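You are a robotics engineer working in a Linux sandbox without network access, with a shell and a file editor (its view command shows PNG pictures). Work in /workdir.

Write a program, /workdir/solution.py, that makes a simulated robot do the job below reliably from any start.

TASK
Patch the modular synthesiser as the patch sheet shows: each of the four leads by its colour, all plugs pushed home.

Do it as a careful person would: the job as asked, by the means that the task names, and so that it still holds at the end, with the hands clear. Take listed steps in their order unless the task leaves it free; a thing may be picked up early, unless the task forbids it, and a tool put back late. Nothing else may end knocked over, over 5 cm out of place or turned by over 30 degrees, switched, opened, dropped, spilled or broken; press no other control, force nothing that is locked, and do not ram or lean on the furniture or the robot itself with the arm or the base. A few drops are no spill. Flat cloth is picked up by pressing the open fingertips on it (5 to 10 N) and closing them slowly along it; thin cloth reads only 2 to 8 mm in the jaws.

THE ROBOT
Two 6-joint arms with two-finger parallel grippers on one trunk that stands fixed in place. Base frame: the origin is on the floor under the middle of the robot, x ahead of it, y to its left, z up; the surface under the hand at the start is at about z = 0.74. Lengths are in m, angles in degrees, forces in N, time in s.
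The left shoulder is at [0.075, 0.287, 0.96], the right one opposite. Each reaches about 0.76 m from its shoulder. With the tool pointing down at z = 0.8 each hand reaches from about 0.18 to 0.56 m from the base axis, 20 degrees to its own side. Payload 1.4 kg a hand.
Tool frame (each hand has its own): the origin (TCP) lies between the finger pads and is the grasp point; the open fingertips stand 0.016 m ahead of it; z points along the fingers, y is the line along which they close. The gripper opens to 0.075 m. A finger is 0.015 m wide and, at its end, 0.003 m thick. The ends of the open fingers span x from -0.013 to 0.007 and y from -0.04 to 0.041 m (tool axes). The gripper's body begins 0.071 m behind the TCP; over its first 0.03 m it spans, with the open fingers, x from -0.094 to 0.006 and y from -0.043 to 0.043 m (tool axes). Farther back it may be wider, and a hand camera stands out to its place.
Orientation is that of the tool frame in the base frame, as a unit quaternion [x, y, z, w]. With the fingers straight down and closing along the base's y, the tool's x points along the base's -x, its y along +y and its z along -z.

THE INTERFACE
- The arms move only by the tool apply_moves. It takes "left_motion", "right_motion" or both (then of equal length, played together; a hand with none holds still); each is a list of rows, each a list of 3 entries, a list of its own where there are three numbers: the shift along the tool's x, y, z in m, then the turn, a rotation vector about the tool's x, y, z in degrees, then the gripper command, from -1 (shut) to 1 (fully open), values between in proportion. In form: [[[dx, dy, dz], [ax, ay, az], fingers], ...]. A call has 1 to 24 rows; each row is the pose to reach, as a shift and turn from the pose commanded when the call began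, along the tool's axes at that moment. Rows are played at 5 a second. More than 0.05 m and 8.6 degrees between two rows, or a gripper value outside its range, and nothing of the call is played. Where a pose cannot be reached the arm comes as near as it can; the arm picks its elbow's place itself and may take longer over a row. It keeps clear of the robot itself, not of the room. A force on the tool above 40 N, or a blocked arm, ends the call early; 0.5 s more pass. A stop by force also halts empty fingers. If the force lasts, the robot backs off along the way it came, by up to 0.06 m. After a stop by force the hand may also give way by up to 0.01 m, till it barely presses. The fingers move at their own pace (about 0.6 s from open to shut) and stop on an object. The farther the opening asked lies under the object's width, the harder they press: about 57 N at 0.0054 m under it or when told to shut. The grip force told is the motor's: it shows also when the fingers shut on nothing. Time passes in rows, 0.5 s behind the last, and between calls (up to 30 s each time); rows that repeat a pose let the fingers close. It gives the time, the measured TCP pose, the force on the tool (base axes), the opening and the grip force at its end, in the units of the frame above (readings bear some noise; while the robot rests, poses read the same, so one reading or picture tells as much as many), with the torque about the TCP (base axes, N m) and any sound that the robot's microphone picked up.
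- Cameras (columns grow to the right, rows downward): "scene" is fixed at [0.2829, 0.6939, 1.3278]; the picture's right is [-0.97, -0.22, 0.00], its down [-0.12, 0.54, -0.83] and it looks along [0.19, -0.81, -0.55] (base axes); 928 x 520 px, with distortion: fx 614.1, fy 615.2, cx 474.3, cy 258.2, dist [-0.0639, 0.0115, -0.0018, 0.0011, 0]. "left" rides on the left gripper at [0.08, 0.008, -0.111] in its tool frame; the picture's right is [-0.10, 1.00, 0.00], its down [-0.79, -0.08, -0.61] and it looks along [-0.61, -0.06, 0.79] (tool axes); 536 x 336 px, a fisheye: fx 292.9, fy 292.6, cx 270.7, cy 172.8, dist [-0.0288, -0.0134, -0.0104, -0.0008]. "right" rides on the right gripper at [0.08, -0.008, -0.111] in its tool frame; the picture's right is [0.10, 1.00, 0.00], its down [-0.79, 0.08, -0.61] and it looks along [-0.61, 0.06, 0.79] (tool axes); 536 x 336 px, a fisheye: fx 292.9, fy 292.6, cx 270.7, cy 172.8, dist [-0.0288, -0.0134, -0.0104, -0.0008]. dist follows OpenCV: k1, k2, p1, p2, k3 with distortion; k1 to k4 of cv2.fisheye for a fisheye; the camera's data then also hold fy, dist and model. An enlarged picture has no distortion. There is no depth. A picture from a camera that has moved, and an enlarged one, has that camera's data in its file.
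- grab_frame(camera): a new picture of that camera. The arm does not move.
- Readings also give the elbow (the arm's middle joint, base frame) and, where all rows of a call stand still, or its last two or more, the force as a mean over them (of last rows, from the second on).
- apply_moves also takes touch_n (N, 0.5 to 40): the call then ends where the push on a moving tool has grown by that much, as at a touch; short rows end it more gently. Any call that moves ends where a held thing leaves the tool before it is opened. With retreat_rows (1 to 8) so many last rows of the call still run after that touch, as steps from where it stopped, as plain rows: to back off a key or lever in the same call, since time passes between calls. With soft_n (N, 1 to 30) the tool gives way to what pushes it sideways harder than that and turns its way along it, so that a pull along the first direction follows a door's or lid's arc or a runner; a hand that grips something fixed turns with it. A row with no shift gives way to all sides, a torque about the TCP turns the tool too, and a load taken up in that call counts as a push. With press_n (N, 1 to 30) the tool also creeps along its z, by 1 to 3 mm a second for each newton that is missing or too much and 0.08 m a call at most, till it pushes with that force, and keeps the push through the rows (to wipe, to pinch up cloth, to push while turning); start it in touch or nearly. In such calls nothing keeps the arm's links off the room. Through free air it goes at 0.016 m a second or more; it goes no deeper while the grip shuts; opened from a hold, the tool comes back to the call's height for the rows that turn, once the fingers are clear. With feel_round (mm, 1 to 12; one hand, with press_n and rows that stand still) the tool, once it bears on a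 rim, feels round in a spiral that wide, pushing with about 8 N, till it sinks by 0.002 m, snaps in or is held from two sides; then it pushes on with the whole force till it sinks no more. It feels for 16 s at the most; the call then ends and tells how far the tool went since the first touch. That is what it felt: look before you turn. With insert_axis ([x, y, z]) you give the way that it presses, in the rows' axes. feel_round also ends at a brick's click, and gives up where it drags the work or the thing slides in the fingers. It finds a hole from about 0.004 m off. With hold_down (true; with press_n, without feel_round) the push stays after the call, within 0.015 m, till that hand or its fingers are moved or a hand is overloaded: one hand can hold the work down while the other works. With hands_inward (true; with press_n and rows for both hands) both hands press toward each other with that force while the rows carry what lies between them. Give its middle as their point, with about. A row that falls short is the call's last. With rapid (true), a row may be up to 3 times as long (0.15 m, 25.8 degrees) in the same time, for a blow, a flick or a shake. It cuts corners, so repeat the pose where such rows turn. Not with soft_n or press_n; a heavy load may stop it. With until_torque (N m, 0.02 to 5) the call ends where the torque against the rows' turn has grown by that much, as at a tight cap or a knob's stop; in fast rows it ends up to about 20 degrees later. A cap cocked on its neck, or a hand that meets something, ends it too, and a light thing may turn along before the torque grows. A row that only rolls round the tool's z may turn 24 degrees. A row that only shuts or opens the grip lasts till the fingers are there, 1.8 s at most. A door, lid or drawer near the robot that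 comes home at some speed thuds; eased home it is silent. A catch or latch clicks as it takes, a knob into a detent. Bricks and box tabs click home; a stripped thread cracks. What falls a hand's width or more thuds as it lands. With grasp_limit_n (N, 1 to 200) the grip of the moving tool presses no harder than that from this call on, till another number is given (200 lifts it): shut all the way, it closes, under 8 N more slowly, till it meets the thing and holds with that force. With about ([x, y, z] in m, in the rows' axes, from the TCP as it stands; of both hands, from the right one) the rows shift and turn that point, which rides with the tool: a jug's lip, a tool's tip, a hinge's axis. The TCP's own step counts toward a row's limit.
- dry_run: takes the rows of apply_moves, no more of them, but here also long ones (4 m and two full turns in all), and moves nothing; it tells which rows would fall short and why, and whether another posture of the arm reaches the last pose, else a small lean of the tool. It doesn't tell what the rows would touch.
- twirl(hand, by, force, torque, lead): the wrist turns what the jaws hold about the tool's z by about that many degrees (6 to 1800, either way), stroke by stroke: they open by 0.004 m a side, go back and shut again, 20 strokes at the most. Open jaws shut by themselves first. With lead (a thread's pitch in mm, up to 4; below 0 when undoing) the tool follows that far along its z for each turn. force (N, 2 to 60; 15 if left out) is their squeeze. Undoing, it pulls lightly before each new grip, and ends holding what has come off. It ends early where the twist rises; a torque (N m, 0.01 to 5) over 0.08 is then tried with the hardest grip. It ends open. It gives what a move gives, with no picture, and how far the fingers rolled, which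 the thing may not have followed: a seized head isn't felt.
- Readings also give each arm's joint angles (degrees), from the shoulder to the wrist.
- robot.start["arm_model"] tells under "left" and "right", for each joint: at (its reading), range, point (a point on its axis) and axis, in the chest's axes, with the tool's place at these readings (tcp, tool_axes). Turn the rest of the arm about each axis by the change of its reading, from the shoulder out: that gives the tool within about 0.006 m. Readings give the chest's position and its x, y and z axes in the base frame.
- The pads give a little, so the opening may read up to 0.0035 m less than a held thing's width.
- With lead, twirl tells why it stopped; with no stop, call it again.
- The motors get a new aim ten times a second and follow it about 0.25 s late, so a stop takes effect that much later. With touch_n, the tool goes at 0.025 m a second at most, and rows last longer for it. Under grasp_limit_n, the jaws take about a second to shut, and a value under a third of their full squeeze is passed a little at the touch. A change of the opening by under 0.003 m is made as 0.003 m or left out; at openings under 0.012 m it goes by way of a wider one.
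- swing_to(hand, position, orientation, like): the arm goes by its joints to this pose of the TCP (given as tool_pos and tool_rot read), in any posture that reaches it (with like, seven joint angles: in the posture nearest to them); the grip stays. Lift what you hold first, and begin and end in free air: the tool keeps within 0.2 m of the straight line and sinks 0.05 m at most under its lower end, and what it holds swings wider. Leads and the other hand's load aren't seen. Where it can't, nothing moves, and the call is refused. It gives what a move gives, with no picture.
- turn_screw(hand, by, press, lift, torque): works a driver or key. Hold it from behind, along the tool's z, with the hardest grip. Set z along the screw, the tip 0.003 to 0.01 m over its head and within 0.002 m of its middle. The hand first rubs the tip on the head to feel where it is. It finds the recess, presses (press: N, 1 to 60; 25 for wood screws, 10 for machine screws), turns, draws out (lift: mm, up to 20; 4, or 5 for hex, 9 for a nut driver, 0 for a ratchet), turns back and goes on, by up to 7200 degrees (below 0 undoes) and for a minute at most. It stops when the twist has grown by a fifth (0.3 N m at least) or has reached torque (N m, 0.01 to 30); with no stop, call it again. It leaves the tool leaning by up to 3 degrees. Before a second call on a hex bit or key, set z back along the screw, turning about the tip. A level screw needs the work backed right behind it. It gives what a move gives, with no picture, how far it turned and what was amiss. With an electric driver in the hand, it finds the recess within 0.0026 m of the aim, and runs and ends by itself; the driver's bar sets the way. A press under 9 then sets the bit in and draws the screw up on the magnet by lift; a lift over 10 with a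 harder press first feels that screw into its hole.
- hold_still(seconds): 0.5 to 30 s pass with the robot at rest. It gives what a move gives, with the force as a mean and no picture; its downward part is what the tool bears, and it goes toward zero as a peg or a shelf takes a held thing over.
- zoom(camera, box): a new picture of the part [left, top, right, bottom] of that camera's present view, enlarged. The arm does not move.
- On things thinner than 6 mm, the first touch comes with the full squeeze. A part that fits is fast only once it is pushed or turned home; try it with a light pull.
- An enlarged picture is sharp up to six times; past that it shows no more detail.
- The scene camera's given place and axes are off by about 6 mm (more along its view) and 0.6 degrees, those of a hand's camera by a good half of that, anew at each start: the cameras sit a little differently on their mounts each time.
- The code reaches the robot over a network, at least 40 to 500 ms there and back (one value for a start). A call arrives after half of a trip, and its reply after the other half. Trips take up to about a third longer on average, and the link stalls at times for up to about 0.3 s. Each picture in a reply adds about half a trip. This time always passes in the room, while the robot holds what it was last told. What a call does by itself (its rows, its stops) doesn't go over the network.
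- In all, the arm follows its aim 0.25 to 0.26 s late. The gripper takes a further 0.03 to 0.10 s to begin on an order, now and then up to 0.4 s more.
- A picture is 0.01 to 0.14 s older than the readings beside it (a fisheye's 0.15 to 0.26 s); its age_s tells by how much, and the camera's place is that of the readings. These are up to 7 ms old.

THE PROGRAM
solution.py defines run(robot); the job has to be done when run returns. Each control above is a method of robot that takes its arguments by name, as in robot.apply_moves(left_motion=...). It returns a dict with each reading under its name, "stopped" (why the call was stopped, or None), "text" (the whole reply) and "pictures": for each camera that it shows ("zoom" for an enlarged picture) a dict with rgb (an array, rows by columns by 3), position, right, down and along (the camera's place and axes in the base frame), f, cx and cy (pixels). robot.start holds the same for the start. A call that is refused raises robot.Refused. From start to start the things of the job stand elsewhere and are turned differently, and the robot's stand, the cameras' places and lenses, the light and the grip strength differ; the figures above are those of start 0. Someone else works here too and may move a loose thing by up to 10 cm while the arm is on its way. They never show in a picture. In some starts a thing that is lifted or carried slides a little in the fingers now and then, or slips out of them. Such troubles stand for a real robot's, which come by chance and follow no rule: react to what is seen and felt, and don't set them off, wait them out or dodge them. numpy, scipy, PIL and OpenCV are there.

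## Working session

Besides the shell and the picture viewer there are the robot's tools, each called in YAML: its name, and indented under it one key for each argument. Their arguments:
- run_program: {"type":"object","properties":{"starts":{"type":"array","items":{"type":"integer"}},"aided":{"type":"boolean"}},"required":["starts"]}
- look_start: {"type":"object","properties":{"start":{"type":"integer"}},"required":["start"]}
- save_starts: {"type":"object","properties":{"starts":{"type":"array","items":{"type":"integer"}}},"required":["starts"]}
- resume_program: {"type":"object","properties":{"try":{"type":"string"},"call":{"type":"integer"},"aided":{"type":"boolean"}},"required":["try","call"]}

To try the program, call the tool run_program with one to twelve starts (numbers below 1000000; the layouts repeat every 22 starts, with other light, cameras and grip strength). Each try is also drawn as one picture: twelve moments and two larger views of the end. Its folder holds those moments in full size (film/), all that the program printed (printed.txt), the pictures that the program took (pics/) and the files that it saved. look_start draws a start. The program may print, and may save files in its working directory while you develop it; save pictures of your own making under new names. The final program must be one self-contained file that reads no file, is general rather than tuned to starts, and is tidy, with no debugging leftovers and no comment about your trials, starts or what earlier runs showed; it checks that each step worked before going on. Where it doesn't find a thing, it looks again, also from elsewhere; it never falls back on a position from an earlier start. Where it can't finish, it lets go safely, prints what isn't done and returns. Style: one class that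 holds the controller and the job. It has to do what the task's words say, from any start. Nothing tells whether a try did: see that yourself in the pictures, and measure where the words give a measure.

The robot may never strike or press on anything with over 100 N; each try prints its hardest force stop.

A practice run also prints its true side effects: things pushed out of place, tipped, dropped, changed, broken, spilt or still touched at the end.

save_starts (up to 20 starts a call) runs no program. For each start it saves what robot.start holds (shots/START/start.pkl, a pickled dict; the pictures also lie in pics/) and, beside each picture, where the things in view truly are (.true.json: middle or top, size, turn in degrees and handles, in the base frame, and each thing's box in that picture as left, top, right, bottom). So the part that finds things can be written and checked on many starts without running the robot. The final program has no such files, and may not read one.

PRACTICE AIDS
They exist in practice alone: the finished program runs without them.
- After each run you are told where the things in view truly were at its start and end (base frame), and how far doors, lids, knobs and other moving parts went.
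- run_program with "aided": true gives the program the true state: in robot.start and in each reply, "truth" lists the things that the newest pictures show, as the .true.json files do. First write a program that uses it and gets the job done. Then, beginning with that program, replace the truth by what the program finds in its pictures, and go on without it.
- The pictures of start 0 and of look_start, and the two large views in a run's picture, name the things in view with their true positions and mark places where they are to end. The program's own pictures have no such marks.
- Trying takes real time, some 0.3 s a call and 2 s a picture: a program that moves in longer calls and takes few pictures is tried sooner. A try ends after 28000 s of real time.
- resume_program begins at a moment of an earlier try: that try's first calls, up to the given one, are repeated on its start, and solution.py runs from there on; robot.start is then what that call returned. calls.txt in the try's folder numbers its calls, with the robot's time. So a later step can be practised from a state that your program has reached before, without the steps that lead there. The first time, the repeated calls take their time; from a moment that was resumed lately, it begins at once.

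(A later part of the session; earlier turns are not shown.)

```bash
cd /workdir && cat src/c_plugs.py src/d_arms.py
```

```text
# ---------------------------------------------------------------- the fingers

def finger_edges(width):
    """Points on the outline of the two fingertips as their camera sees them, the directions out of it and across both."""
    outer = [[0.005, 0.00333 + 0.178 * (FINGERTIP - z), z, 0, 1, 0.178, 1, 0, 0] for z in np.linspace(0.001, 0.015, 20)]
    inner = [[x, 0, FINGERTIP, 0, -1, 0, 0, 0, 1] for x in np.linspace(-0.005, 0.004, 16)]
    end = [[0.006, y, FINGERTIP + 0.0003, 0, 0, 1, 1, 0, 0] for y in np.linspace(0.0012, 0.002, 4)]
    one = np.array(outer + inner + end) + np.eye(9)[1] * width / 2
    return np.split(np.vstack([one, one * np.tile([1, -1, 1], 3)]), 3, axis=1)


def fit_fingers(view, width):
    """The tool's pose in its camera's frame, from the open fingertips; None if they don't stand out."""
    points, outward, across = finger_edges(width)
    grey = cv2.GaussianBlur(view.rgb.mean(2), (0, 0), 1.5)
    shifts = grid(*[np.arange(-0.012, 0.0121, 0.0005)] * 2, [-0.006, -0.003, 0, 0.003, 0.006])
    inside, outside = (sample(grey, project(view, placed(view.tool, points + gap * outward) + shifts[:, None]))[0][..., 0]
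                       for gap in (-0.0007, 0.0007))
    best = shifts[np.argmax(np.clip((outside - inside) / (outside + inside + 10), -0.1, 0.15).sum(1))]

    def outline(trial):
        return placed(trial, points), (outward @ trial[:3, :3].T, across @ trial[:3, :3].T)

    def find_edges(pixels, normals, reach):
        return falling_edges(-np.log(grey + 10), pixels, normals, reach, 0.06)

    pose, seen = fit_outline(view, shifted(view.tool, best), outline, find_edges, (6, 4, 3, 2), [0.01] * 3 + [0.015] * 3)
    return pose if seen.mean() > 0.7 else None


def fit_profile(view, tool):
    """A shut hand's pose in the frame of a camera that sees it from the side, and the pixels that its fingers cover."""
    corners = np.array([[0.0062, 1, -0.02], [0.0062, 1, FINGERTIP], [-0.0052, 1, FINGERTIP], [-0.04, 1, -0.02]])
    corners[:, 1] = 0.0065 * np.sign(inv(tool)[1, 3])
    points = np.linspace(corners[:-1], corners[1:], 22, axis=1)[:, 3:-3].reshape(-1, 3)
    outward = np.repeat(unit(np.cross([0, 1, 0], np.diff(corners, axis=0))), 16, 0)
    dark = -np.log(cv2.GaussianBlur(view.rgb.max(2), (0, 0), 1.5) + 10)
    shifts = grid(np.arange(-0.012, 0.0121, 0.0005), [0], np.arange(-0.012, 0.0121, 0.0005))
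    inside, outside = (sample(dark, project(view, placed(tool, points + gap * outward + shifts[:, None])))[0][..., 0]
                       for gap in (-0.0007, 0.0007))
    guess = tool @ frame(shifts[np.argmax(np.clip(inside - outside, -0.2, 0.4).sum(1))])

    def outline(trial):
        return placed(trial, points), (outward @ trial[:3, :3].T, trial[:3, 1])

    def find_edges(pixels, normals, reach):
        return falling_edges(dark, pixels, normals, reach, 0.06)

    tool, seen = fit_outline(view, guess, outline, find_edges, (6, 4, 3), [0.005, 0.0005, 0.005, 0.001, 0.01, 0.001])
    cover = cv2.fillConvexPoly(np.zeros(dark.shape, np.uint8), project(view, placed(tool, corners)).astype(np.int32), 1)
    return tool if seen.mean() > 0.6 else guess, cv2.dilate(cover, np.ones((9, 9))).astype(np.float32)


# ---------------------------------------------------------------- the plugs

def tint_of(rgb, colour):
    """About 1 where a picture has a lead's colour, and under a half elsewhere."""
    red, green, blue = np.moveaxis((rgb + 3) / (rgb.sum(-1, keepdims=True) + 9), -1, 0)
    if colour == "red":
        return (red - green - 0.03) / 0.34
    if colour == "yellow":
        return (np.minimum(red, green) - blue - 0.09) / 0.2
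    if colour == "green":
        return (green - np.maximum(red + 0.075, blue)) / 0.19
    return (blue - green) / 0.28


def falling_edges(field, pixels, normals, reach, least):
    """How far along each normal a field falls most steeply; nan where it hardly falls."""
    half = int(np.ceil(reach))
    span = np.arange(-half - 2, half + 3.0)
    lines = pixels[:, None] + span[:, None] * normals[:, None]
    profile, inside = sample(field, np.stack([lines + k * normals[:, None, ::-1] * [1, -1] for k in (-1, 0, 1)]))
    profile = profile.mean(0)[..., 0]
    fall = profile[:, :-2] - profile[:, 2:]
    best = np.argmax(fall[:, 1:-1], 1) + 1
    before, at, after = (fall[np.arange(len(best)), best + k] for k in (-1, 0, 1))
    gaps = span[best + 1] + 0.5 * (after - before) / np.maximum(2 * at - before - after, 1e-6)
    return np.where(inside.all((0, 2)) & (at > least) & (at >= np.maximum(before, after)), gaps, np.nan)


def on_table(view, pixels, height):
    """Where the rays through these pixels come down to a height over the table."""
    rays = np.c_[(pixels - view.centre) / view.f, np.ones(len(pixels))] @ view.pose[:3, :3].T
    reach = (view.pose[2, 3] - TABLE_Z - height) / np.maximum(-rays[:, 2:], 1e-3)
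    return view.pose[:3, 3] + reach * rays


def plug_outline(pose):
    """A plug's coloured outline as a camera at the origin sees it. The pose's x runs from the barrel's face to the cable."""
    axis, face = pose[:3, 0], pose[:3, 3]
    toward = unit((face @ axis) * axis - face)
    sideways = np.cross(axis, toward)
    along, radius, slope = np.tile(PLUG_SIDES, (2, 1)).T[..., None]
    cosine = np.clip((slope * (face @ axis + along) + radius) / -(face @ toward), -0.95, 0.95)
    radial = cosine * toward + np.sqrt(1 - cosine ** 2) * np.repeat([1, -1], len(PLUG_SIDES))[:, None] * sideways
    normals = unit(radial + slope * axis)
    points = face + along * axis + radius * radial
    rim_along, rim_radius, rim_side, rim_way = np.vstack([PLUG_RIMS, PLUG_RIMS * [1, 1, -1, 1]]).T[..., None]
    near = np.sign(rim_way * (face @ axis + rim_along))
    rim_radial = rim_side / rim_radius * sideways + near * np.sqrt(1 - (rim_side / rim_radius) ** 2) * toward
    return (np.vstack([points, face + rim_along * axis + rim_radius * rim_radial]),
            (np.vstack([normals, rim_way * axis]), np.vstack([points, rim_radial])))


def fit_plug(view, tint, pose, spread, cover=np.zeros((1, 1))):
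    """A plug's exact pose in the camera's frame from a near one, and the share of its outline that confirms it."""
    def tints(stretch, slides):
        points = grid(np.linspace(*stretch, 8), [-0.002, 0, 0.002], [0]) + np.multiply.outer(slides, [[1, 0, 0]])
        return np.clip(sample(tint, project(view, placed(pose, points)))[0], 0, 0.7).mean((1, 2))

    slides = np.linspace(-2.5, 2.5, 41) * spread[0]
    pose = pose @ frame([slides[np.argmax(tints((0.001, 0.005), slides) - tints((-0.008, -0.001), slides) - 2 * np.abs(slides))], 0, 0])
    field = tint * view.rgb.sum(2)
    level = np.median(sample(field, project(view, placed(pose, grid(np.linspace(0.003, 0.023, 9), [0], [0]))))[0])

    def find_edges(pixels, normals, reach):
        gaps = falling_edges(field, pixels, normals, reach, 0.08 * max(level, 40))
        return np.where(sample(cover, pixels + normals * np.nan_to_num(gaps)[:, None])[0][:, 0] > 0.5, np.nan, gaps)

    reaches = np.maximum(np.array([0.003, 0.0015, 0.0008, 0.0005]) * view.f / pose[2, 3], 3)
    pose, seen = fit_outline(view, pose, plug_outline, find_edges, reaches, spread)
    pin = sample(tint, project(view, placed(pose, grid(np.linspace(-0.012, -0.005, 8), [0], [0]))))[0]
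    return pose, seen.mean() * ((pin > 0.5).mean() < 0.8)


def fit_held_plug(view, colour, tool, held):
    """A plug's pose in the frame of a tool that is seen from the side; None unless it is near to the one expected."""
    tool, cover = fit_profile(view, tool)
    tint = tint_of(view.rgb, colour)
    for leans in ((0,), (-0.25, 0.25)):
        pose, share = max((fit_plug(view, tint, tool @ nudged(held, [0, 0, deeper, 0, lean, 0], middle_of(held)),
                                    [0.004, 1e-4, 0.003, 1e-4, 0.15, 1e-3], cover)
                           for lean, deeper in product(leans, (0, 0.0035, -0.0035))), key=lambda fit: fit[1])
        if share > 0.35:
            return inv(tool) @ pose
    return None


def lying_plugs(view, colour, least):
    """The poses, in the base frame, of the plugs of a colour that lie on the table and show this share of their outline."""
    glint = int(0.003 * view.f / (view.pose[2, 3] - TABLE_Z + 0.04)) | 1
    tint = cv2.morphologyEx(tint_of(view.rgb, colour), cv2.MORPH_CLOSE, np.ones((glint, glint)))
    marked = np.clip(2 * tint - 0.5, 0, 1) * view.clear
    cells = on_table(view, np.argwhere(marked > 0.5)[:, ::-1], BARREL_RADIUS)
    cells = np.unique(np.round(cells[(np.abs(cells[:, :2] - [0.38, 0]) < [0.25, 0.6]).all(1)] / 0.002), axis=0) * 0.002
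    cells[:, 2] = TABLE_Z + BARREL_RADIUS

    def marks(points):
        return sample(marked, project(view, placed(inv(view.pose), points)))[0][..., 0]

    cells = cells[marks(cells[:, None] + grid(*[[-0.0025, 0, 0.0025]] * 2, [0])).mean(1) > 0.75][:2000]
    parts = [(grid(np.linspace(-0.011, 0.011, 6), [-0.0033, 0, 0.0033], [0]), 1.0),
             (grid(np.linspace(-0.010, 0.010, 4), [-0.0085, 0.0085], [0]), -0.6),
             (grid([-0.016, -0.02], [-0.003, 0, 0.003], [0]), -0.5),
             (grid([0.016, 0.02, 0.024], [0], [0]), 0.3),
             (grid([0.017, 0.021], [-0.0055, 0.0055], [0]), -0.3)]
    headings = np.arange(0, 360, 10)
    scores = np.array([sum(weight * marks(cells[:, None] + placed(flat_frame(0, heading), points)).mean(1)
                           for points, weight in parts) for heading in headings])
    plugs = []
    while scores.size and scores.max() > 0.9:
        heading, cell = np.unravel_index(np.argmax(scores), scores.shape)
        scores[:, norm(cells - cells[cell], axis=1) < 0.011] = 0
        guess = inv(view.pose) @ flat_frame(cells[cell], headings[heading]) @ frame([-BARREL_LENGTH / 2, 0, 0])
        fits = [fit_plug(view, tint, shifted(guess, nearer * unit(-guess[:3, 3])), [0.003, 0.01, 0.006, 1e-4, 0.15, 0.3])
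                for nearer in (0, 0.006, -0.006, 0.012, 0.018)]
        pose, share = max(fits, key=lambda fit: min(fit[1], 0.85))
        whole = sample(view.clear, project(view, placed(pose, [[-0.003, 0, 0], [0.034, 0, 0]])))[0].min() > 0.5
        pose = view.pose @ pose
        if share > least and whole and all(norm(middle_of(pose) - middle_of(other)) > 0.008 for other in plugs):
            plugs.append(pose)
    return plugs


def middle_of(plug):
    return placed(plug, [BARREL_LENGTH / 2, 0, 0])


def clutter_map(views, colour):
    """For each cell of the table map: 0 where the views show bare table or this lead, up to 1 where something else lies."""
    cells = grid(*(np.arange(count) * MAP_CELL for count in MAP_SHAPE), [0]) + MAP_CORNER
    seen, bare, taken = np.zeros((3, len(cells)), bool)
    for view in views:
        pixels = project(view, placed(inv(view.pose), cells))
        shown = sample(view.clear, pixels)[0][:, 0] > 0.5
        rgb = sample(cv2.GaussianBlur(view.rgb, (0, 0), 2), pixels)[0]
        middle = shown & (np.abs(cells[:, :2] - [0.33, 0]) < [0.07, 0.2]).all(1)
        if middle.sum() < 100:
            continue
        ratio = np.log((rgb + 5) / (np.median(rgb[middle], 0) + 5))
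        leads = {name: sample(cv2.dilate(tint_of(view.rgb, name), np.ones((7, 7))), pixels)[0][:, 0] > 0.55 for name in COLOURS}
        bare |= shown & (leads.pop(colour) | (np.ptp(ratio, axis=1) < 0.13) & (np.abs(ratio.mean(1)) < 0.6))
        taken |= shown & np.any(list(leads.values()), 0)
        seen |= shown
    other = ndimage.binary_opening((seen & ~bare).reshape(MAP_SHAPE), np.ones((3, 3)))
    return np.maximum(other | taken.reshape(MAP_SHAPE), 0.2 * ~seen.reshape(MAP_SHAPE))


def map_cells(points):
    return tuple(np.clip(np.rint((points - MAP_CORNER)[:, :2] / MAP_CELL).astype(int), 0, np.array(MAP_SHAPE) - 1).T)


def clutter_about(clutter, plug):
    """How much lies where tilted fingers go down on a plug at this pose."""
    room = grid(np.arange(-0.028, 0.09, MAP_CELL), np.arange(-0.028, 0.03, MAP_CELL), [0])
    weights = np.where(room[:, 0] < 0.05, 1, 0.3) * np.where(np.abs(room[:, 1]) < 0.021, 1, 0.3)
    return weights @ clutter[map_cells(placed(plug, room))]


def plug_area(plug):
    """Points all over a plug and the first stretch of its cable."""
    return placed(plug, grid(np.arange(-PIN_LENGTH, 0.05, 0.001), [-0.004, 0, 0.004], [0]))


def touches_others(view, colour, panel):
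    """Whether a view shows this lead against or across another one, in front of the synthesiser."""
    others = np.any([tint_of(view.rgb, other) > 0.6 for other in COLOURS if other != colour], 0)
    meetings = ndimage.binary_dilation(others, iterations=7) & (tint_of(view.rgb, colour) * view.clear > 0.6)
    x, y, _ = placed(inv(panel), on_table(view, np.argwhere(meetings)[:, ::-1], 0)).T
    return np.sum((np.abs(x + 0.2) < 0.135) & (np.abs(y) < 0.5)) > 3


def entries_of(sightings, colour):
    """Where along the synthesiser's front a lead runs in under it, from the middle outward."""
    places = np.arange(-0.1455, 0.146, 0.001)
    line = grid([-0.07], places, [TABLE_Z + 0.002 - PANEL_Z])
    tints = [sample(tint_of(view.rgb, colour) * view.clear, project(view, placed(pose, line)))[0][:, 0] for view, pose in sightings]
    stretches, count = ndimage.label(ndimage.binary_dilation(np.max(tints, 0) > 0.5, iterations=2))
    return sorted((places[stretches == index + 1].mean() for index in range(count)), key=abs)


# ---------------------------------------------------------------- the arms

def tool_pose(position, yaw, pitch, roll=0):
    """A tool pose. With no yaw and pitch the fingers point down; a pitch above 0 points them away from the robot."""
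    return frame(position, Rotation.from_euler("ZYX", [yaw, -pitch, roll], degrees=True).as_matrix() * [-1, 1, -1])


def tool_angles(pose):
    return Rotation.from_matrix(pose[:3, :3] * [-1, 1, -1]).as_euler("ZYX", degrees=True) * [1, -1, 1]


def way_between(first, last, count):
    """So many evenly spaced tool poses after the first, up to the last."""
    ends = [np.r_[pose[:3, 3], tool_angles(pose)] for pose in (first, last)]
    return [tool_pose(row[:3], *row[3:]) for row in np.linspace(*ends, count + 1)[1:]]


def rows_between(first, last, pace):
    yaw, pitch, roll = np.abs(tool_angles(last) - tool_angles(first))
    return int(max(norm(last[:3, 3] - first[:3, 3]) / pace, (np.hypot(yaw, pitch) + roll) / 7)) + 1


def in_rows(starts, paths, pace):
    """The hands' paths from their starts, cut in step into rows that the robot takes."""
    ways = {hand: [starts[hand]] for hand in paths}
    for goals in zip(*paths.values()):
        count = max(rows_between(way[-1], goal, pace) for way, goal in zip(ways.values(), goals))
        for way, goal in zip(ways.values(), goals):
            way += way_between(way[-1], goal, count)
    return {hand: way[1:] for hand, way in ways.items()}


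def arm_chain(model, chest):
    """An arm's moving joints in the base frame."""
    used = norm(model["axis"], axis=1) > 0.5
    tool = frame(model["tcp"], Rotation.from_matrix(np.transpose(model["tool_axes"])).as_matrix())
    return SimpleNamespace(used=used, at=np.radians(model["at"])[used], limits=np.radians(model["range"])[used].T, tool=chest @ tool,
                           points=placed(chest, model["point"])[used], axes=unit(np.array(model["axis"])[used]) @ chest[:3, :3].T)


def forward(arm, angles):
    """The tool's pose at these joint angles, and how it moves with each of them."""
    pose, points, axes = np.eye(4), [], []
    for point, axis, angle in zip(arm.points, arm.axes, angles - arm.at):
        points.append(placed(pose, point))
        axes.append(pose[:3, :3] @ axis)
        rotation = turn(axis * angle)
        pose = pose @ frame(point - rotation @ point, rotation)
    pose = pose @ arm.tool
    return pose, np.hstack([np.cross(axes, pose[:3, 3] - points), axes]).T


def solve(arm, goal):
    """The joint angles that put the tool at a pose, whatever their limits."""
    angles = arm.at
    for _ in range(25):
        pose, slopes = forward(arm, angles)
        miss = offset(goal, pose, pose[:3, 3])
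        if norm(miss) < 1e-5:
            break
        step = slopes.T @ np.linalg.solve(slopes @ slopes.T + 1e-5 * np.eye(6), miss)
        angles = angles + step * min(1, 0.5 / np.abs(step).max())
    return angles


def joint_change(arm, angles, change):
    """How the tool is carried when the joints turn on from these angles."""
    return forward(arm, angles + change)[0] @ inv(forward(arm, angles)[0])


def within_limits(arm, angles):
    return (angles > arm.limits[0] + 0.03).all() and (angles < arm.limits[1] - 0.03).all()


def eased(arm, pose):
    """The pose, with the fingers pitched away from the robot as far as the wrist's stop demands."""
    yaw, pitch, roll = tool_angles(pose)
    for tilt in range(0, 30, 2):
        trial = tool_pose(pose[:3, 3], yaw, pitch + tilt, roll)
        if solve(arm, trial)[3] < arm.limits[1, 3] - 0.03:
            break
    return trial


def hand_points(arm, angles):
    """Points that outline a hand: fingers, body, camera, and the wrist with its motor."""
    pose, slopes = forward(arm, angles)
    fingers = np.linspace(grid([-0.007, 0.006], [-0.02, 0.02], [FINGERTIP]), grid([-0.094, 0.006], [-0.04, 0.04], [-0.07]), 7)
    hand = np.vstack([fingers.reshape(-1, 3), grid([-0.094, -0.044, 0.006], [-0.055, 0, 0.055], [-0.075, -0.11]),
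                      grid([0.066, 0.094], [-0.022, 0.022], [-0.1, -0.13]), grid([-0.075, -0.013], [-0.02, 0.02], [-0.16, -0.2])])
    across, along = slopes[3:, 3:5].T
    motor = [0.031 * (np.cos(angle) * across + np.sin(angle) * np.cross(along, across)) - distance * along
             for angle, distance in grid(np.radians(np.arange(0, 360, 30)), [0.05, 0.072, 0.093])]
    return np.vstack([placed(pose, hand), placed(pose, [-0.044, 0, -0.166]) + motor])


def pinch_pose(plug, yaw, pitch, along):
    """The tool pose whose fingertips rest on the table either side of a lying plug, so far along its barrel."""
    place = placed(plug, [along, 0, 0])
    place[2] = ground_of(plug) + 0.0063 * abs(np.sin(np.radians(pitch)))
    return tool_pose(place, (yaw + 180) % 360 - 180, pitch) @ frame([0, 0, -FINGERTIP])


def ground_of(plug):
    """The height of the lowest point of a lying plug's barrel."""
    return placed(plug, [[0, 0, 0], [BARREL_LENGTH, 0, 0]])[:, 2].min() - BARREL_RADIUS


def fingertip_height(tool):
    return placed(tool, [[0.006, 0, FINGERTIP], [-0.0065, 0, FINGERTIP]])[:, 2].min()


def centred(tool, plug):
    """The pose in the tool's frame that a lying plug takes when fingers that rest on the table shut on it."""
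    plug = inv(tool) @ raised(plug, fingertip_height(tool) - ground_of(plug))
    axis, side = unit(plug[:3, 0] * [1, 0, 1]), np.array([0, np.sign(plug[1, 1]), 0])
    return frame(middle_of(plug) * [1, 0, 1] - axis * BARREL_LENGTH / 2, np.transpose([axis, side, np.cross(axis, side)]))


def raised(pose, height):
    return shifted(pose, [0, 0, height])
```

```bash
cd /workdir && sed -n 1,400p src/e_job.py
```

```text
# ---------------------------------------------------------------- the job

class Patcher:
    """Patches the synthesiser. Each hand takes one end of a lead off the table, and they plug in by turns.

    Poses are true poses in the base frame; only commands and readings are in the arms' own, slightly wrong terms.
    A step that fails raises RuntimeError.
    """

    def __init__(self, robot):
        self.robot = robot
        self.reading = start = robot.start
        chest = frame(start["chest position"], Rotation.from_matrix(np.transpose(start["chest axes"])).as_matrix())
        self.arms = {hand: arm_chain(start["arm_model"][hand], chest) for hand in SIDES}
        self.command = {hand: self.read_pose(hand) for hand in SIDES}
        self.opening = {hand: FULL_WIDTH for hand in SIDES}
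        self.joint_error = {hand: np.zeros(6) for hand in SIDES}
        self.told_mount = {hand: inv(camera_pose(start["pictures"][hand])) @ self.read_pose(hand) for hand in SIDES}
        self.mount = dict(self.told_mount)
        self.lens = {hand: [start["pictures"][hand][name] for name in ("f", "cx", "cy")] for hand in SIDES}
        self.trail = {}
        self.held = {}
        self.panel = None
        self.patch = {}
        self.seated = {}
        self.snapped = False

    # ------------------------------------------------------------ moving

    def read_pose(self, hand):
        return frame(self.reading[hand + "_tool_pos"], Rotation.from_quat(self.reading[hand + "_tool_rot"]).as_matrix())

    def angles(self, hand):
        return np.radians(self.reading[hand + "_joint angles"])[self.arms[hand].used]

    def correction(self, hand):
        return joint_change(self.arms[hand], self.angles(hand), self.joint_error[hand])

    def pose(self, hand):
        return self.correction(hand) @ self.read_pose(hand)

    def as_command(self, hand, pose, force=(0, 0, 0)):
        """The command that brings the tool to a pose and has its fingertips press with a force there."""
        angles = solve(self.arms[hand], pose)
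        slopes = forward(self.arms[hand], angles)[1]
        torques = slopes.T @ np.r_[force, np.cross(FINGERTIP * pose[:3, 2], force)]
        return joint_change(self.arms[hand], angles, torques / STIFFNESS - self.joint_error[hand]) @ pose

    def reaches(self, hand, pose):
        """Whether the hand can take this pose, clear of the synthesiser, its plugs and the robot's bench."""
        arm = self.arms[hand]
        angles = solve(arm, pose)
        if norm(forward(arm, angles)[0] - pose) > 1e-3 or not within_limits(arm, angles - self.joint_error[hand]):
            return False
        points = hand_points(arm, angles)
        on_bench = (points[:, 0] < BENCH_EDGE + 0.01) & (points[:, 2] < BENCH_TOP + 0.01)
        x, y, z = placed(inv(self.panel), points).T
        on_synth = (np.abs(y) < 0.174) & (np.abs(x) < 0.079) & (z < np.where(x < 0, 0.009, 0.024))
        on_plugs = [(np.hypot(x - jack[0], y - jack[1]) < 0.028) & (z < 0.055) for jack in self.seated.values()]
        return not (on_bench.any() or on_synth.any() or np.any(on_plugs))

    def rows(self, hand, commands):
        grip = 2 * self.opening[hand] / FULL_WIDTH - 1
        return [[step[:3, 3].tolist(), np.degrees(turn_vector(step[:3, :3])).tolist(), grip]
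                for step in inv(self.command[hand]) @ np.array(commands)]

    def allows(self, paths):
        """Whether the robot lets its hands take these poses together, clear of each other and of its body."""
        motions = {hand + "_motion": self.rows(hand, [eased(self.arms[hand], self.as_command(hand, pose)) for pose in path])
                   for hand, path in paths.items()}
        return "fall short" not in self.robot.dry_run(**motions)["text"]

    def play(self, commands, rests=1, pace=0.035, **options):
        """Send the hands through their lists of commands, in step, and see that no plug was lost on the way."""
        ways = in_rows(self.command, commands, pace)
        ways = {hand: [eased(self.arms[hand], row) for row in way + way[-1:] * rests] for hand, way in ways.items()}
        ways = in_rows(self.command, ways, 0.04)
        while any(ways.values()):
            motions = {hand + "_motion": self.rows(hand, way[:24]) for hand, way in ways.items()}
            self.reading = self.robot.apply_moves(**motions, **options)
            self.snapped |= "snap" in self.reading["text"]
            cut_short = self.reading["stopped"] or "out of reach" in self.reading["text"]
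            for hand, way in ways.items():
                self.command[hand] = self.read_pose(hand) if cut_short else way[:24][-1]
                del way[:len(way) if cut_short else 24]
        for hand in list(self.held):
            if self.reading[hand + "_width"] < 0.006:
                del self.held[hand]
                raise RuntimeError(f"the plug slipped out of the {hand} hand")

    def move(self, paths, pace=0.035):
        """Lead the hands through their lists of poses, and see that they arrive."""
        for limit in (0.008, 0.02):
            self.play({hand: [self.as_command(hand, pose) for pose in path] for hand, path in paths.items()}, pace=pace)
            paths = {hand: path[-1:] for hand, path in paths.items() if norm(self.pose(hand)[:3, 3] - path[-1][:3, 3]) > limit}
            if not paths:
                return
            self.command.update({hand: self.read_pose(hand) for hand in paths})
        raise RuntimeError(f"the {min(paths)} hand did not get where it was sent")

    def adjust(self, hand, goal):
        """Make a short move from where the hand has got to in free air, which also takes out what it trails."""
        self.trail[hand] = inv(self.read_pose(hand)) @ self.command[hand]
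        self.bear(hand, [goal], 0)

    def bear(self, hand, goals, force, **options):
        """Go on from an adjusting move through these poses, bearing down with a force."""
        self.play({hand: [self.as_command(hand, goal, [0, 0, -force]) @ self.trail[hand] for goal in goals]}, pace=0.008, **options)

    def touch_down(self, hand, pose):
        """Lower the fingertips to a pose on the table, and on till the table bears them."""
        self.adjust(hand, raised(pose, -0.004))
        for depth in (0.004, 0.008):
            if self.pose(hand)[2, 3] > pose[2, 3] - depth + 0.002:
                return
            self.bear(hand, [raised(pose, -depth - 0.004)], 0)

    def grip(self, hand, opening):
        self.opening[hand] = opening
        self.play({hand: [self.command[hand]]}, rests=1 if opening else 3)
        return self.reading[hand + "_width"]

    def station(self, hand, x, y, z, yaw, pitch):
        """A pose given for the left hand, or its mirror image for the right."""
        return tool_pose([x, SIDES[hand] * y, z], SIDES[hand] * yaw, pitch)

    def park(self, hand, *away_from):
        """Take a free hand up and out to its side, clear of where the other one is and is to work."""
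        if hand not in self.held:
            self.opening[hand] = FULL_WIDTH
            inner = max(SIDES[hand] * y for y in (self.pose(OTHER[hand])[1, 3], *away_from))
            self.move({hand: [self.station(hand, 0.31, np.clip(inner + 0.27, 0.24, 0.5), 0.97, 0, -3)]})

    def free_hands(self):
        return [hand for hand in SIDES if hand not in self.held]

    # ------------------------------------------------------------ looking

    def look(self, hand, box):
        picture = self.robot.zoom(camera=hand, box=box)["pictures"]["zoom"]
        view = SimpleNamespace(rgb=picture["rgb"].astype(np.float32), f=picture["f"], centre=np.array([picture["cx"], picture["cy"]]),
                               pose=self.pose(hand) @ inv(self.mount[hand]), tool=self.mount[hand],
                               read=camera_pose(picture) @ self.told_mount[hand])
        view.clear = hand_mask(view, self.reading[hand + "_width"])
        return view

    def track_panel(self, view):
        """The panel's pose in a view's camera frame, sought about where it was; None if it isn't there."""
        guess = inv(view.pose) @ self.panel
        pose, rings, _ = fit_panel(view, guess, True, (12, 8, 5, 3, 2))
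        if rings >= 3:
            return pose
        return match_panel(view, scattered(guess, [0.004, 0.02, 0.03], 1500, np.random.default_rng(0)), True)

    def find_panel(self):
        """Search the table for the synthesiser with the free hands. Gives the views that show it, each with its pose."""
        guesses = np.array([flat_frame([x, y, PANEL_Z], heading) for x, y, heading in
                            grid(np.arange(0.4, 0.68, 0.012), np.arange(-0.3, 0.31, 0.012), np.arange(-24, 25, 8))])
        for station in ((0.39, 0.12, 1.0, -10, 25), (0.4, 0.18, 0.98, -5, 35), (0.34, 0.1, 1.03, -20, 20)):
            self.move({hand: [self.station(hand, *station)] for hand in self.free_hands()})
            views = [self.look(hand, WIDE_BOX) for hand in self.free_hands()]
            poses = [match_panel(view, inv(view.pose) @ guesses, True) for view in views]
            sightings = [(view, pose) for view, pose in zip(views, poses) if pose is not None]
            for view, pose in sightings:
                self.panel = levelled(view.pose @ pose)
                return sightings
        raise RuntimeError("the synthesiser is not to be seen")

    def calibrate_cameras(self):
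        """Find where each hand's camera sits, from the fingertips that it sees."""
        wanting = list(SIDES)
        for station in ((0.3, 0.16, 0.97, 0, -10), (0.3, 0.1, 0.92, 0, -10), (0.33, 0.2, 0.92, 10, -15), (0.38, 0.2, 1.03, 0, 60)):
            self.move({hand: [self.station(hand, *station)] for hand in SIDES})
            for hand in list(wanting):
                mount = fit_fingers(self.look(hand, FINGER_BOX), self.reading[hand + "_width"])
                if mount is not None:
                    self.mount[hand] = mount
                    wanting.remove(hand)
            if not wanting:
                return
        raise RuntimeError("a camera does not show its fingertips")

    def calibrate_arms(self):
        """Find how far each joint stands from its reading, by looking at the panel from several postures."""
        for _ in range(3):
            self.find_panel()
            sightings = []
            for station in ((-0.2, 0.1, 0.17, -10, 8), (-0.1, 0.09, 0.12, -15, 25), (-0.075, 0.085, 0.07, -20, 52), (-0.15, 0.1, 0.17, -5, 42)):
                self.move({hand: [self.panel @ self.station(hand, *station)] for hand in SIDES})
                for hand in SIDES:
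                    view = self.look(hand, WIDE_BOX)
                    pose = self.track_panel(view)
                    if pose is not None:
                        sightings.append((hand, self.angles(hand), view.read, pose))
            if all(sum(sighting[0] == hand for sighting in sightings) >= 3 for hand in SIDES) and self.explain(sightings):
                return
        raise RuntimeError("the views of the panel do not agree")

    def explain(self, sightings):
        """Take the joint errors, camera tilts and panel pose that explain the sightings, if any do."""
        spread = np.r_[np.tile([0.035] * 6 + [0.008] * 3, 2), 0.03, 0.03, 0.1]

        def unpack(values):
            *arms, (x, y, heading) = np.split(values * spread, [9, 18])
            tips = {hand: placed(mount, [0, 0, FINGERTIP]) for hand, mount in self.mount.items()}
            return ({hand: arm[:6] for hand, arm in zip(SIDES, arms)},
                    {hand: nudged(self.mount[hand], np.r_[0, 0, 0, arm[6:]], tips[hand]) for hand, arm in zip(SIDES, arms)},
                    nudged(self.panel, [x, y, 0, 0, 0, heading], self.panel[:3, 3]))

        def misses(values):
            errors, mounts, panel = unpack(values)
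            seen = [joint_change(self.arms[hand], angles, errors[hand]) @ read @ inv(mounts[hand]) @ pose
                    for hand, angles, read, pose in sightings]
            return np.r_[np.ravel([offset(pose, panel, panel[:3, 3]) / np.repeat([0.0007, 0.004], 3) for pose in seen]), values]

        fit = least_squares(misses, np.zeros(len(spread)), loss="soft_l1", f_scale=2)
        if np.abs(fit.fun).mean() > 2:
            return False
        self.joint_error, self.mount, self.panel = unpack(fit.x)
        return True

    def read_patch(self):
        """Read off the sheet which two jacks each lead joins."""
        tilt = frame(0, turn([0, -np.radians(60), 0]))
        guesses = np.array([flat_frame(self.panel[:3, 3] + [x, y, z], heading) @ tilt for x, y, z, heading in
                            grid([0.07, 0.11, 0.15, 0.19], np.arange(-0.2, 0.21, 0.012), np.arange(0.06, 0.21, 0.012), [-15, 0, 15])])
        for station in ((-0.14, 0.09, 0.23, -10, 58), (-0.15, 0.14, 0.2, -15, 66), (-0.17, 0.09, 0.25, 0, 52)):
            self.move({hand: [self.panel @ self.station(hand, *station)] for hand in SIDES})
            for hand in SIDES:
                view = self.look(hand, WIDE_BOX)
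                drawing = match_panel(view, inv(view.pose) @ guesses, False, 2.0)
                patch = drawing is not None and read_sheet(view, drawing)
                if patch:
                    self.patch = {colour: dict(zip(SIDES, sorted((JACKS[name] for name in names), key=lambda jack: -jack[1])))
                                  for colour, names in patch.items()}
                    return
        raise RuntimeError("the patch sheet could not be read")

    def survey(self, colour):
        """Look over the table with the free hands for a lead's loose plugs. Gives them and the views."""
        views, plugs = [], []
        taken = [middle_of(self.pose(hand) @ plug) for hand, plug in self.held.items()]
        taken += [placed(self.panel, jack + [0, 0, BARREL_LENGTH / 2]) for (lead, _), jack in self.seated.items() if lead == colour]
        least = max([0.19 - SIDES[hand] * self.pose(hand)[1, 3] for hand in self.held], default=-1)
        for x, y, *rest in ((0.33, 0.12, 1.0, 0, -2), (0.38, 0.2, 0.97, 0, 8), (0.33, 0.3, 0.98, 0, -2), (0.38, 0.09, 0.96, -10, 12),
                            (0.43, 0.28, 0.97, 0, 25), (0.29, 0.1, 0.93, 0, -12), (0.34, -0.04, 0.97, -25, 0)):
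            self.move({hand: [self.station(hand, x, max(y, least if self.held else 0.09), *rest)] for hand in self.free_hands()})
            for hand in self.free_hands():
                views.append(self.look(hand, WIDE_BOX))
                eye = views[-1].pose[:3, 3]
                for plug in lying_plugs(views[-1], colour, 0.74):
                    ray = middle_of(plug) - eye
                    plug = shifted(plug, ray * (TABLE_Z - ground_of(plug)) / ray[2])
                    if all(norm(middle_of(plug) - middle_of(other)) > 0.016 for other in plugs) \
                            and all(norm(unit(middle_of(plug) - eye) - unit(place - eye)) > 0.05 for place in taken):
                        plugs.append(plug)
            if len(plugs + taken) >= 2:
                break
        if not plugs:
            raise RuntimeError(f"a {colour} plug is not to be seen on the table")
        return plugs, views

    def plug_near(self, hand, colour, plug, box, otherwise=None):
        """A fresh look at a plug that lies under the hand."""
        plugs = [other for other in lying_plugs(self.look(hand, box), colour, 0.62) if norm(middle_of(other) - middle_of(plug)) < 0.035]
        return min(plugs, key=lambda other: norm(middle_of(other) - middle_of(plug)), default=otherwise)

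    def inspect(self, hand, colour):
        """Measure how the plug sits between the fingers. False if it doesn't show, or another lead does."""
        view = self.look(hand, PLUG_BOX)
        pose, share = fit_plug(view, tint_of(view.rgb, colour), view.tool @ self.held[hand], [0.004, 0.0006, 0.0003, 1e-4, 0.006, 0.03])
        if share < 0.3:
            return False
        self.held[hand] = inv(view.tool) @ pose
        colours = sample(view.rgb, project(view, plug_area(pose)))[0]
        return all((tint_of(colours, other) > 0.6).mean() < 0.05 for other in COLOURS if other != colour)

    # ------------------------------------------------------------ taking a lead off the table

    def first_grasp(self, hand, grasps):
        """The first of these grasps that the hand can go down on; None if there is none."""
        for grasp in grasps:
            if self.reaches(hand, grasp) and self.reaches(hand, raised(grasp, 0.03)) \
                    and self.allows({hand: [raised(grasp, 0.07), raised(grasp, 0.035), shifted(grasp, [0, -SIDES[hand] * 0.003, 0])]}):
                return grasp
        return None

    def plugging_grasp(self, hand, plug):
        """The tilted grasp from which a lying plug can be stood in a jack."""
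        if abs(heading_of(plug)) > 65:
            return None
        return self.first_grasp(hand, [pinch_pose(plug, heading_of(plug), PICK_PITCH, GRIP_PLACE)])

    def carrying_grasp(self, hand, plug):
        """An upright grasp of a lying plug. Where room is short, the fingers may swing the plug round as they shut."""
        return self.first_grasp(hand, (pinch_pose(plug, heading_of(plug) + flip + SIDES[hand] * twist, pitch, BARREL_LENGTH / 2)
                                       for flip, twist, pitch in grid([0, 180], [0, 15, 30], [0, -12, 12, -24, 24, 36])))

    def pick(self, hand, colour, plug, grasp_of):
        """Go down on a lying plug and grip it. False, with the hand raised, if it isn't there or doesn't come right."""
        self.opening[hand] = 0.06
        grasp = grasp_of(hand, plug)
        if grasp is None:
            return False
        self.move({hand: [shifted(grasp, [0, SIDES[hand] * 0.02, 0.11]), raised(grasp, 0.04)]})
        plug = self.plug_near(hand, colour, plug, PANEL_BOX)
        grasp = None if plug is None else grasp_of(hand, plug)
        if grasp is not None:
            self.opening[hand] = 0.034
            self.adjust(hand, raised(grasp, 0.016))
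            plug = self.plug_near(hand, colour, plug, PLUG_BOX, plug)
            grasp = grasp_of(hand, plug)
        if grasp is None:
            self.move({hand: [raised(self.pose(hand), 0.04)]})
            return False
        self.opening[hand] = PICK_WIDTH + 0.025 * abs(plug[:3, 0] @ grasp[:3, 1])
        self.adjust(hand, raised(grasp, 0.012))
        self.touch_down(hand, grasp)
        return self.shut_on(hand, colour, plug, exactly=grasp_of == self.plugging_grasp)

    def shut_on(self, hand, colour, plug, exactly=True):
        """Grip the plug that lies between the fingers. False, with the hand raised, if it doesn't come right."""
        if 0.008 < self.grip(hand, 0) < 0.0115:
            self.held[hand] = centred(self.pose(hand), plug)
            seen = self.inspect(hand, colour)
            if not exactly or seen and abs(placed(inv(self.held[hand]), [0, 0, FINGERTIP])[0] - GRIP_PLACE) < 0.0065:
                return True
            del self.held[hand]
        self.leave_plug(hand)
        return False

    def leave_plug(self, hand):
        self.grip(hand, PICK_WIDTH)
        self.move({hand: [raised(self.pose(hand), 0.05)]})

    def free_spots(self, hand, clutter):
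        """The best places to lay a plug for this hand's tilted grasp."""
        places = grid(np.arange(0.23, 0.4, 0.01), np.arange(0, 0.21, 0.02), [0, 15, 30])
        spots = [flat_frame([x, SIDES[hand] * y, TABLE_Z + BARREL_RADIUS], SIDES[hand] * heading) for x, y, heading in places]
        costs = [0.5 * clutter_about(clutter, spot) for spot in spots] + (((places - [0.26, 0.08, 15]) / [0.04, 0.07, 20]) ** 2).sum(1)
        fit = (spots[index] for index in np.argsort(costs)
               if all(self.reaches(hand, raised(pinch_pose(spots[index], heading_of(spots[index]), PICK_PITCH, along), height))
                      for along, height in ((0, 0), (0.018, 0), (0.018, 0.03))))
        return list(islice(fit, 12))

    def resting_pose(self, hand, taker, clutter):
        """The tool pose that lays the held plug on a spot for the taker, turned as near to its heading as the wrist allows."""
        here = self.pose(hand)
        plug = here @ self.held[hand]
        yaw, pitch, _ = tool_angles(here)
        pitch += np.degrees(np.arcsin(plug[2, 0])) * np.sign(self.held[hand][0, 0])
        spots = self.free_spots(taker, clutter)
        for short, ahead, spot, lean in product((0, 35, 70, 105, 140), (0, 0.03), spots, (0, 8, 16, 24)):
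            swing = heading_of(spot) - SIDES[taker] * short - heading_of(plug)
            tool = tool_pose(0, (yaw + swing + 180) % 360 - 180, max(pitch - lean, PICK_PITCH))
            tool = shifted(tool, middle_of(spot) + [ahead, 0, 0] - middle_of(tool @ self.held[hand]))
            tool = raised(tool, TABLE_Z - min(ground_of(tool @ self.held[hand]), fingertip_height(tool)))
            if self.reaches(hand, tool) and self.reaches(hand, raised(tool, 0.04)):
                return tool
        raise RuntimeError("there is no room to lay a plug")

    def set_down(self, hand, tool):
        """Carry the held plug till it rests on the table at a pose of the tool, and give its place. The other end goes along."""
        here = self.pose(hand)
        path = [raised(here, 0.035), raised(tool, 0.035), raised(tool, 0.012)]
        if here[0, 3] > tool[0, 3] + 0.07:
            path.insert(1, tool_pose([tool[0, 3] + 0.04, here[1, 3], tool[2, 3] + 0.035], tool_angles(here)[0], tool_angles(tool)[1]))
        self.park(OTHER[hand], here[1, 3], tool[1, 3])
        self.move({hand: path, **{other: self.way_beside(other, path) for other in self.held if other != hand}}, 0.025)
        self.touch_down(hand, tool)
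        tool = self.pose(hand)
        plug = tool @ self.held.pop(hand)
        return flat_frame([*plug[:2, 3], min(ground_of(plug), fingertip_height(tool)) + BARREL_RADIUS], heading_of(plug))

    def way_beside(self, hand, path):
        """A path that holds a plug clear of the other hand on its way to a regrip, but within the lead's reach of it."""
        tilted = tool_pose(path[-1][:3, 3], tool_angles(path[-1])[0], PICK_PITCH)
        for apart in np.arange(0.15, 0.24, 0.02):
            way = [self.waiting(hand, SIDES[hand] * pose[1, 3] + apart) for pose in path]
            way = [raised(pose, 0.015) for pose in way[:-1]] + way[-1:]
            if self.allows({hand: [shifted(pose, [0, -SIDES[hand] * 0.015, 0]) for pose in way + way[-1:]], OTHER[hand]: path + [tilted]}):
                break
        return way

    def regrip(self, hand, colour, plug):
        """Tilt the hand about a plug that it has set down. The fingers stay close, as the cable would swing it round."""
        grasp = self.plugging_grasp(hand, plug)
        if grasp is None:
            self.leave_plug(hand)
            return False
        self.grip(hand, CAGE_WIDTH)
        self.move({hand: [raised(grasp, 0.002)]})
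        self.touch_down(hand, grasp)
        return self.shut_on(hand, colour, plug)

    def pull_up(self, hand, snag):
        """Lift a lead by one end till it hangs free. If it is looped round a foot, the case rocks and lets it go."""
        def lifted(height, y):
```

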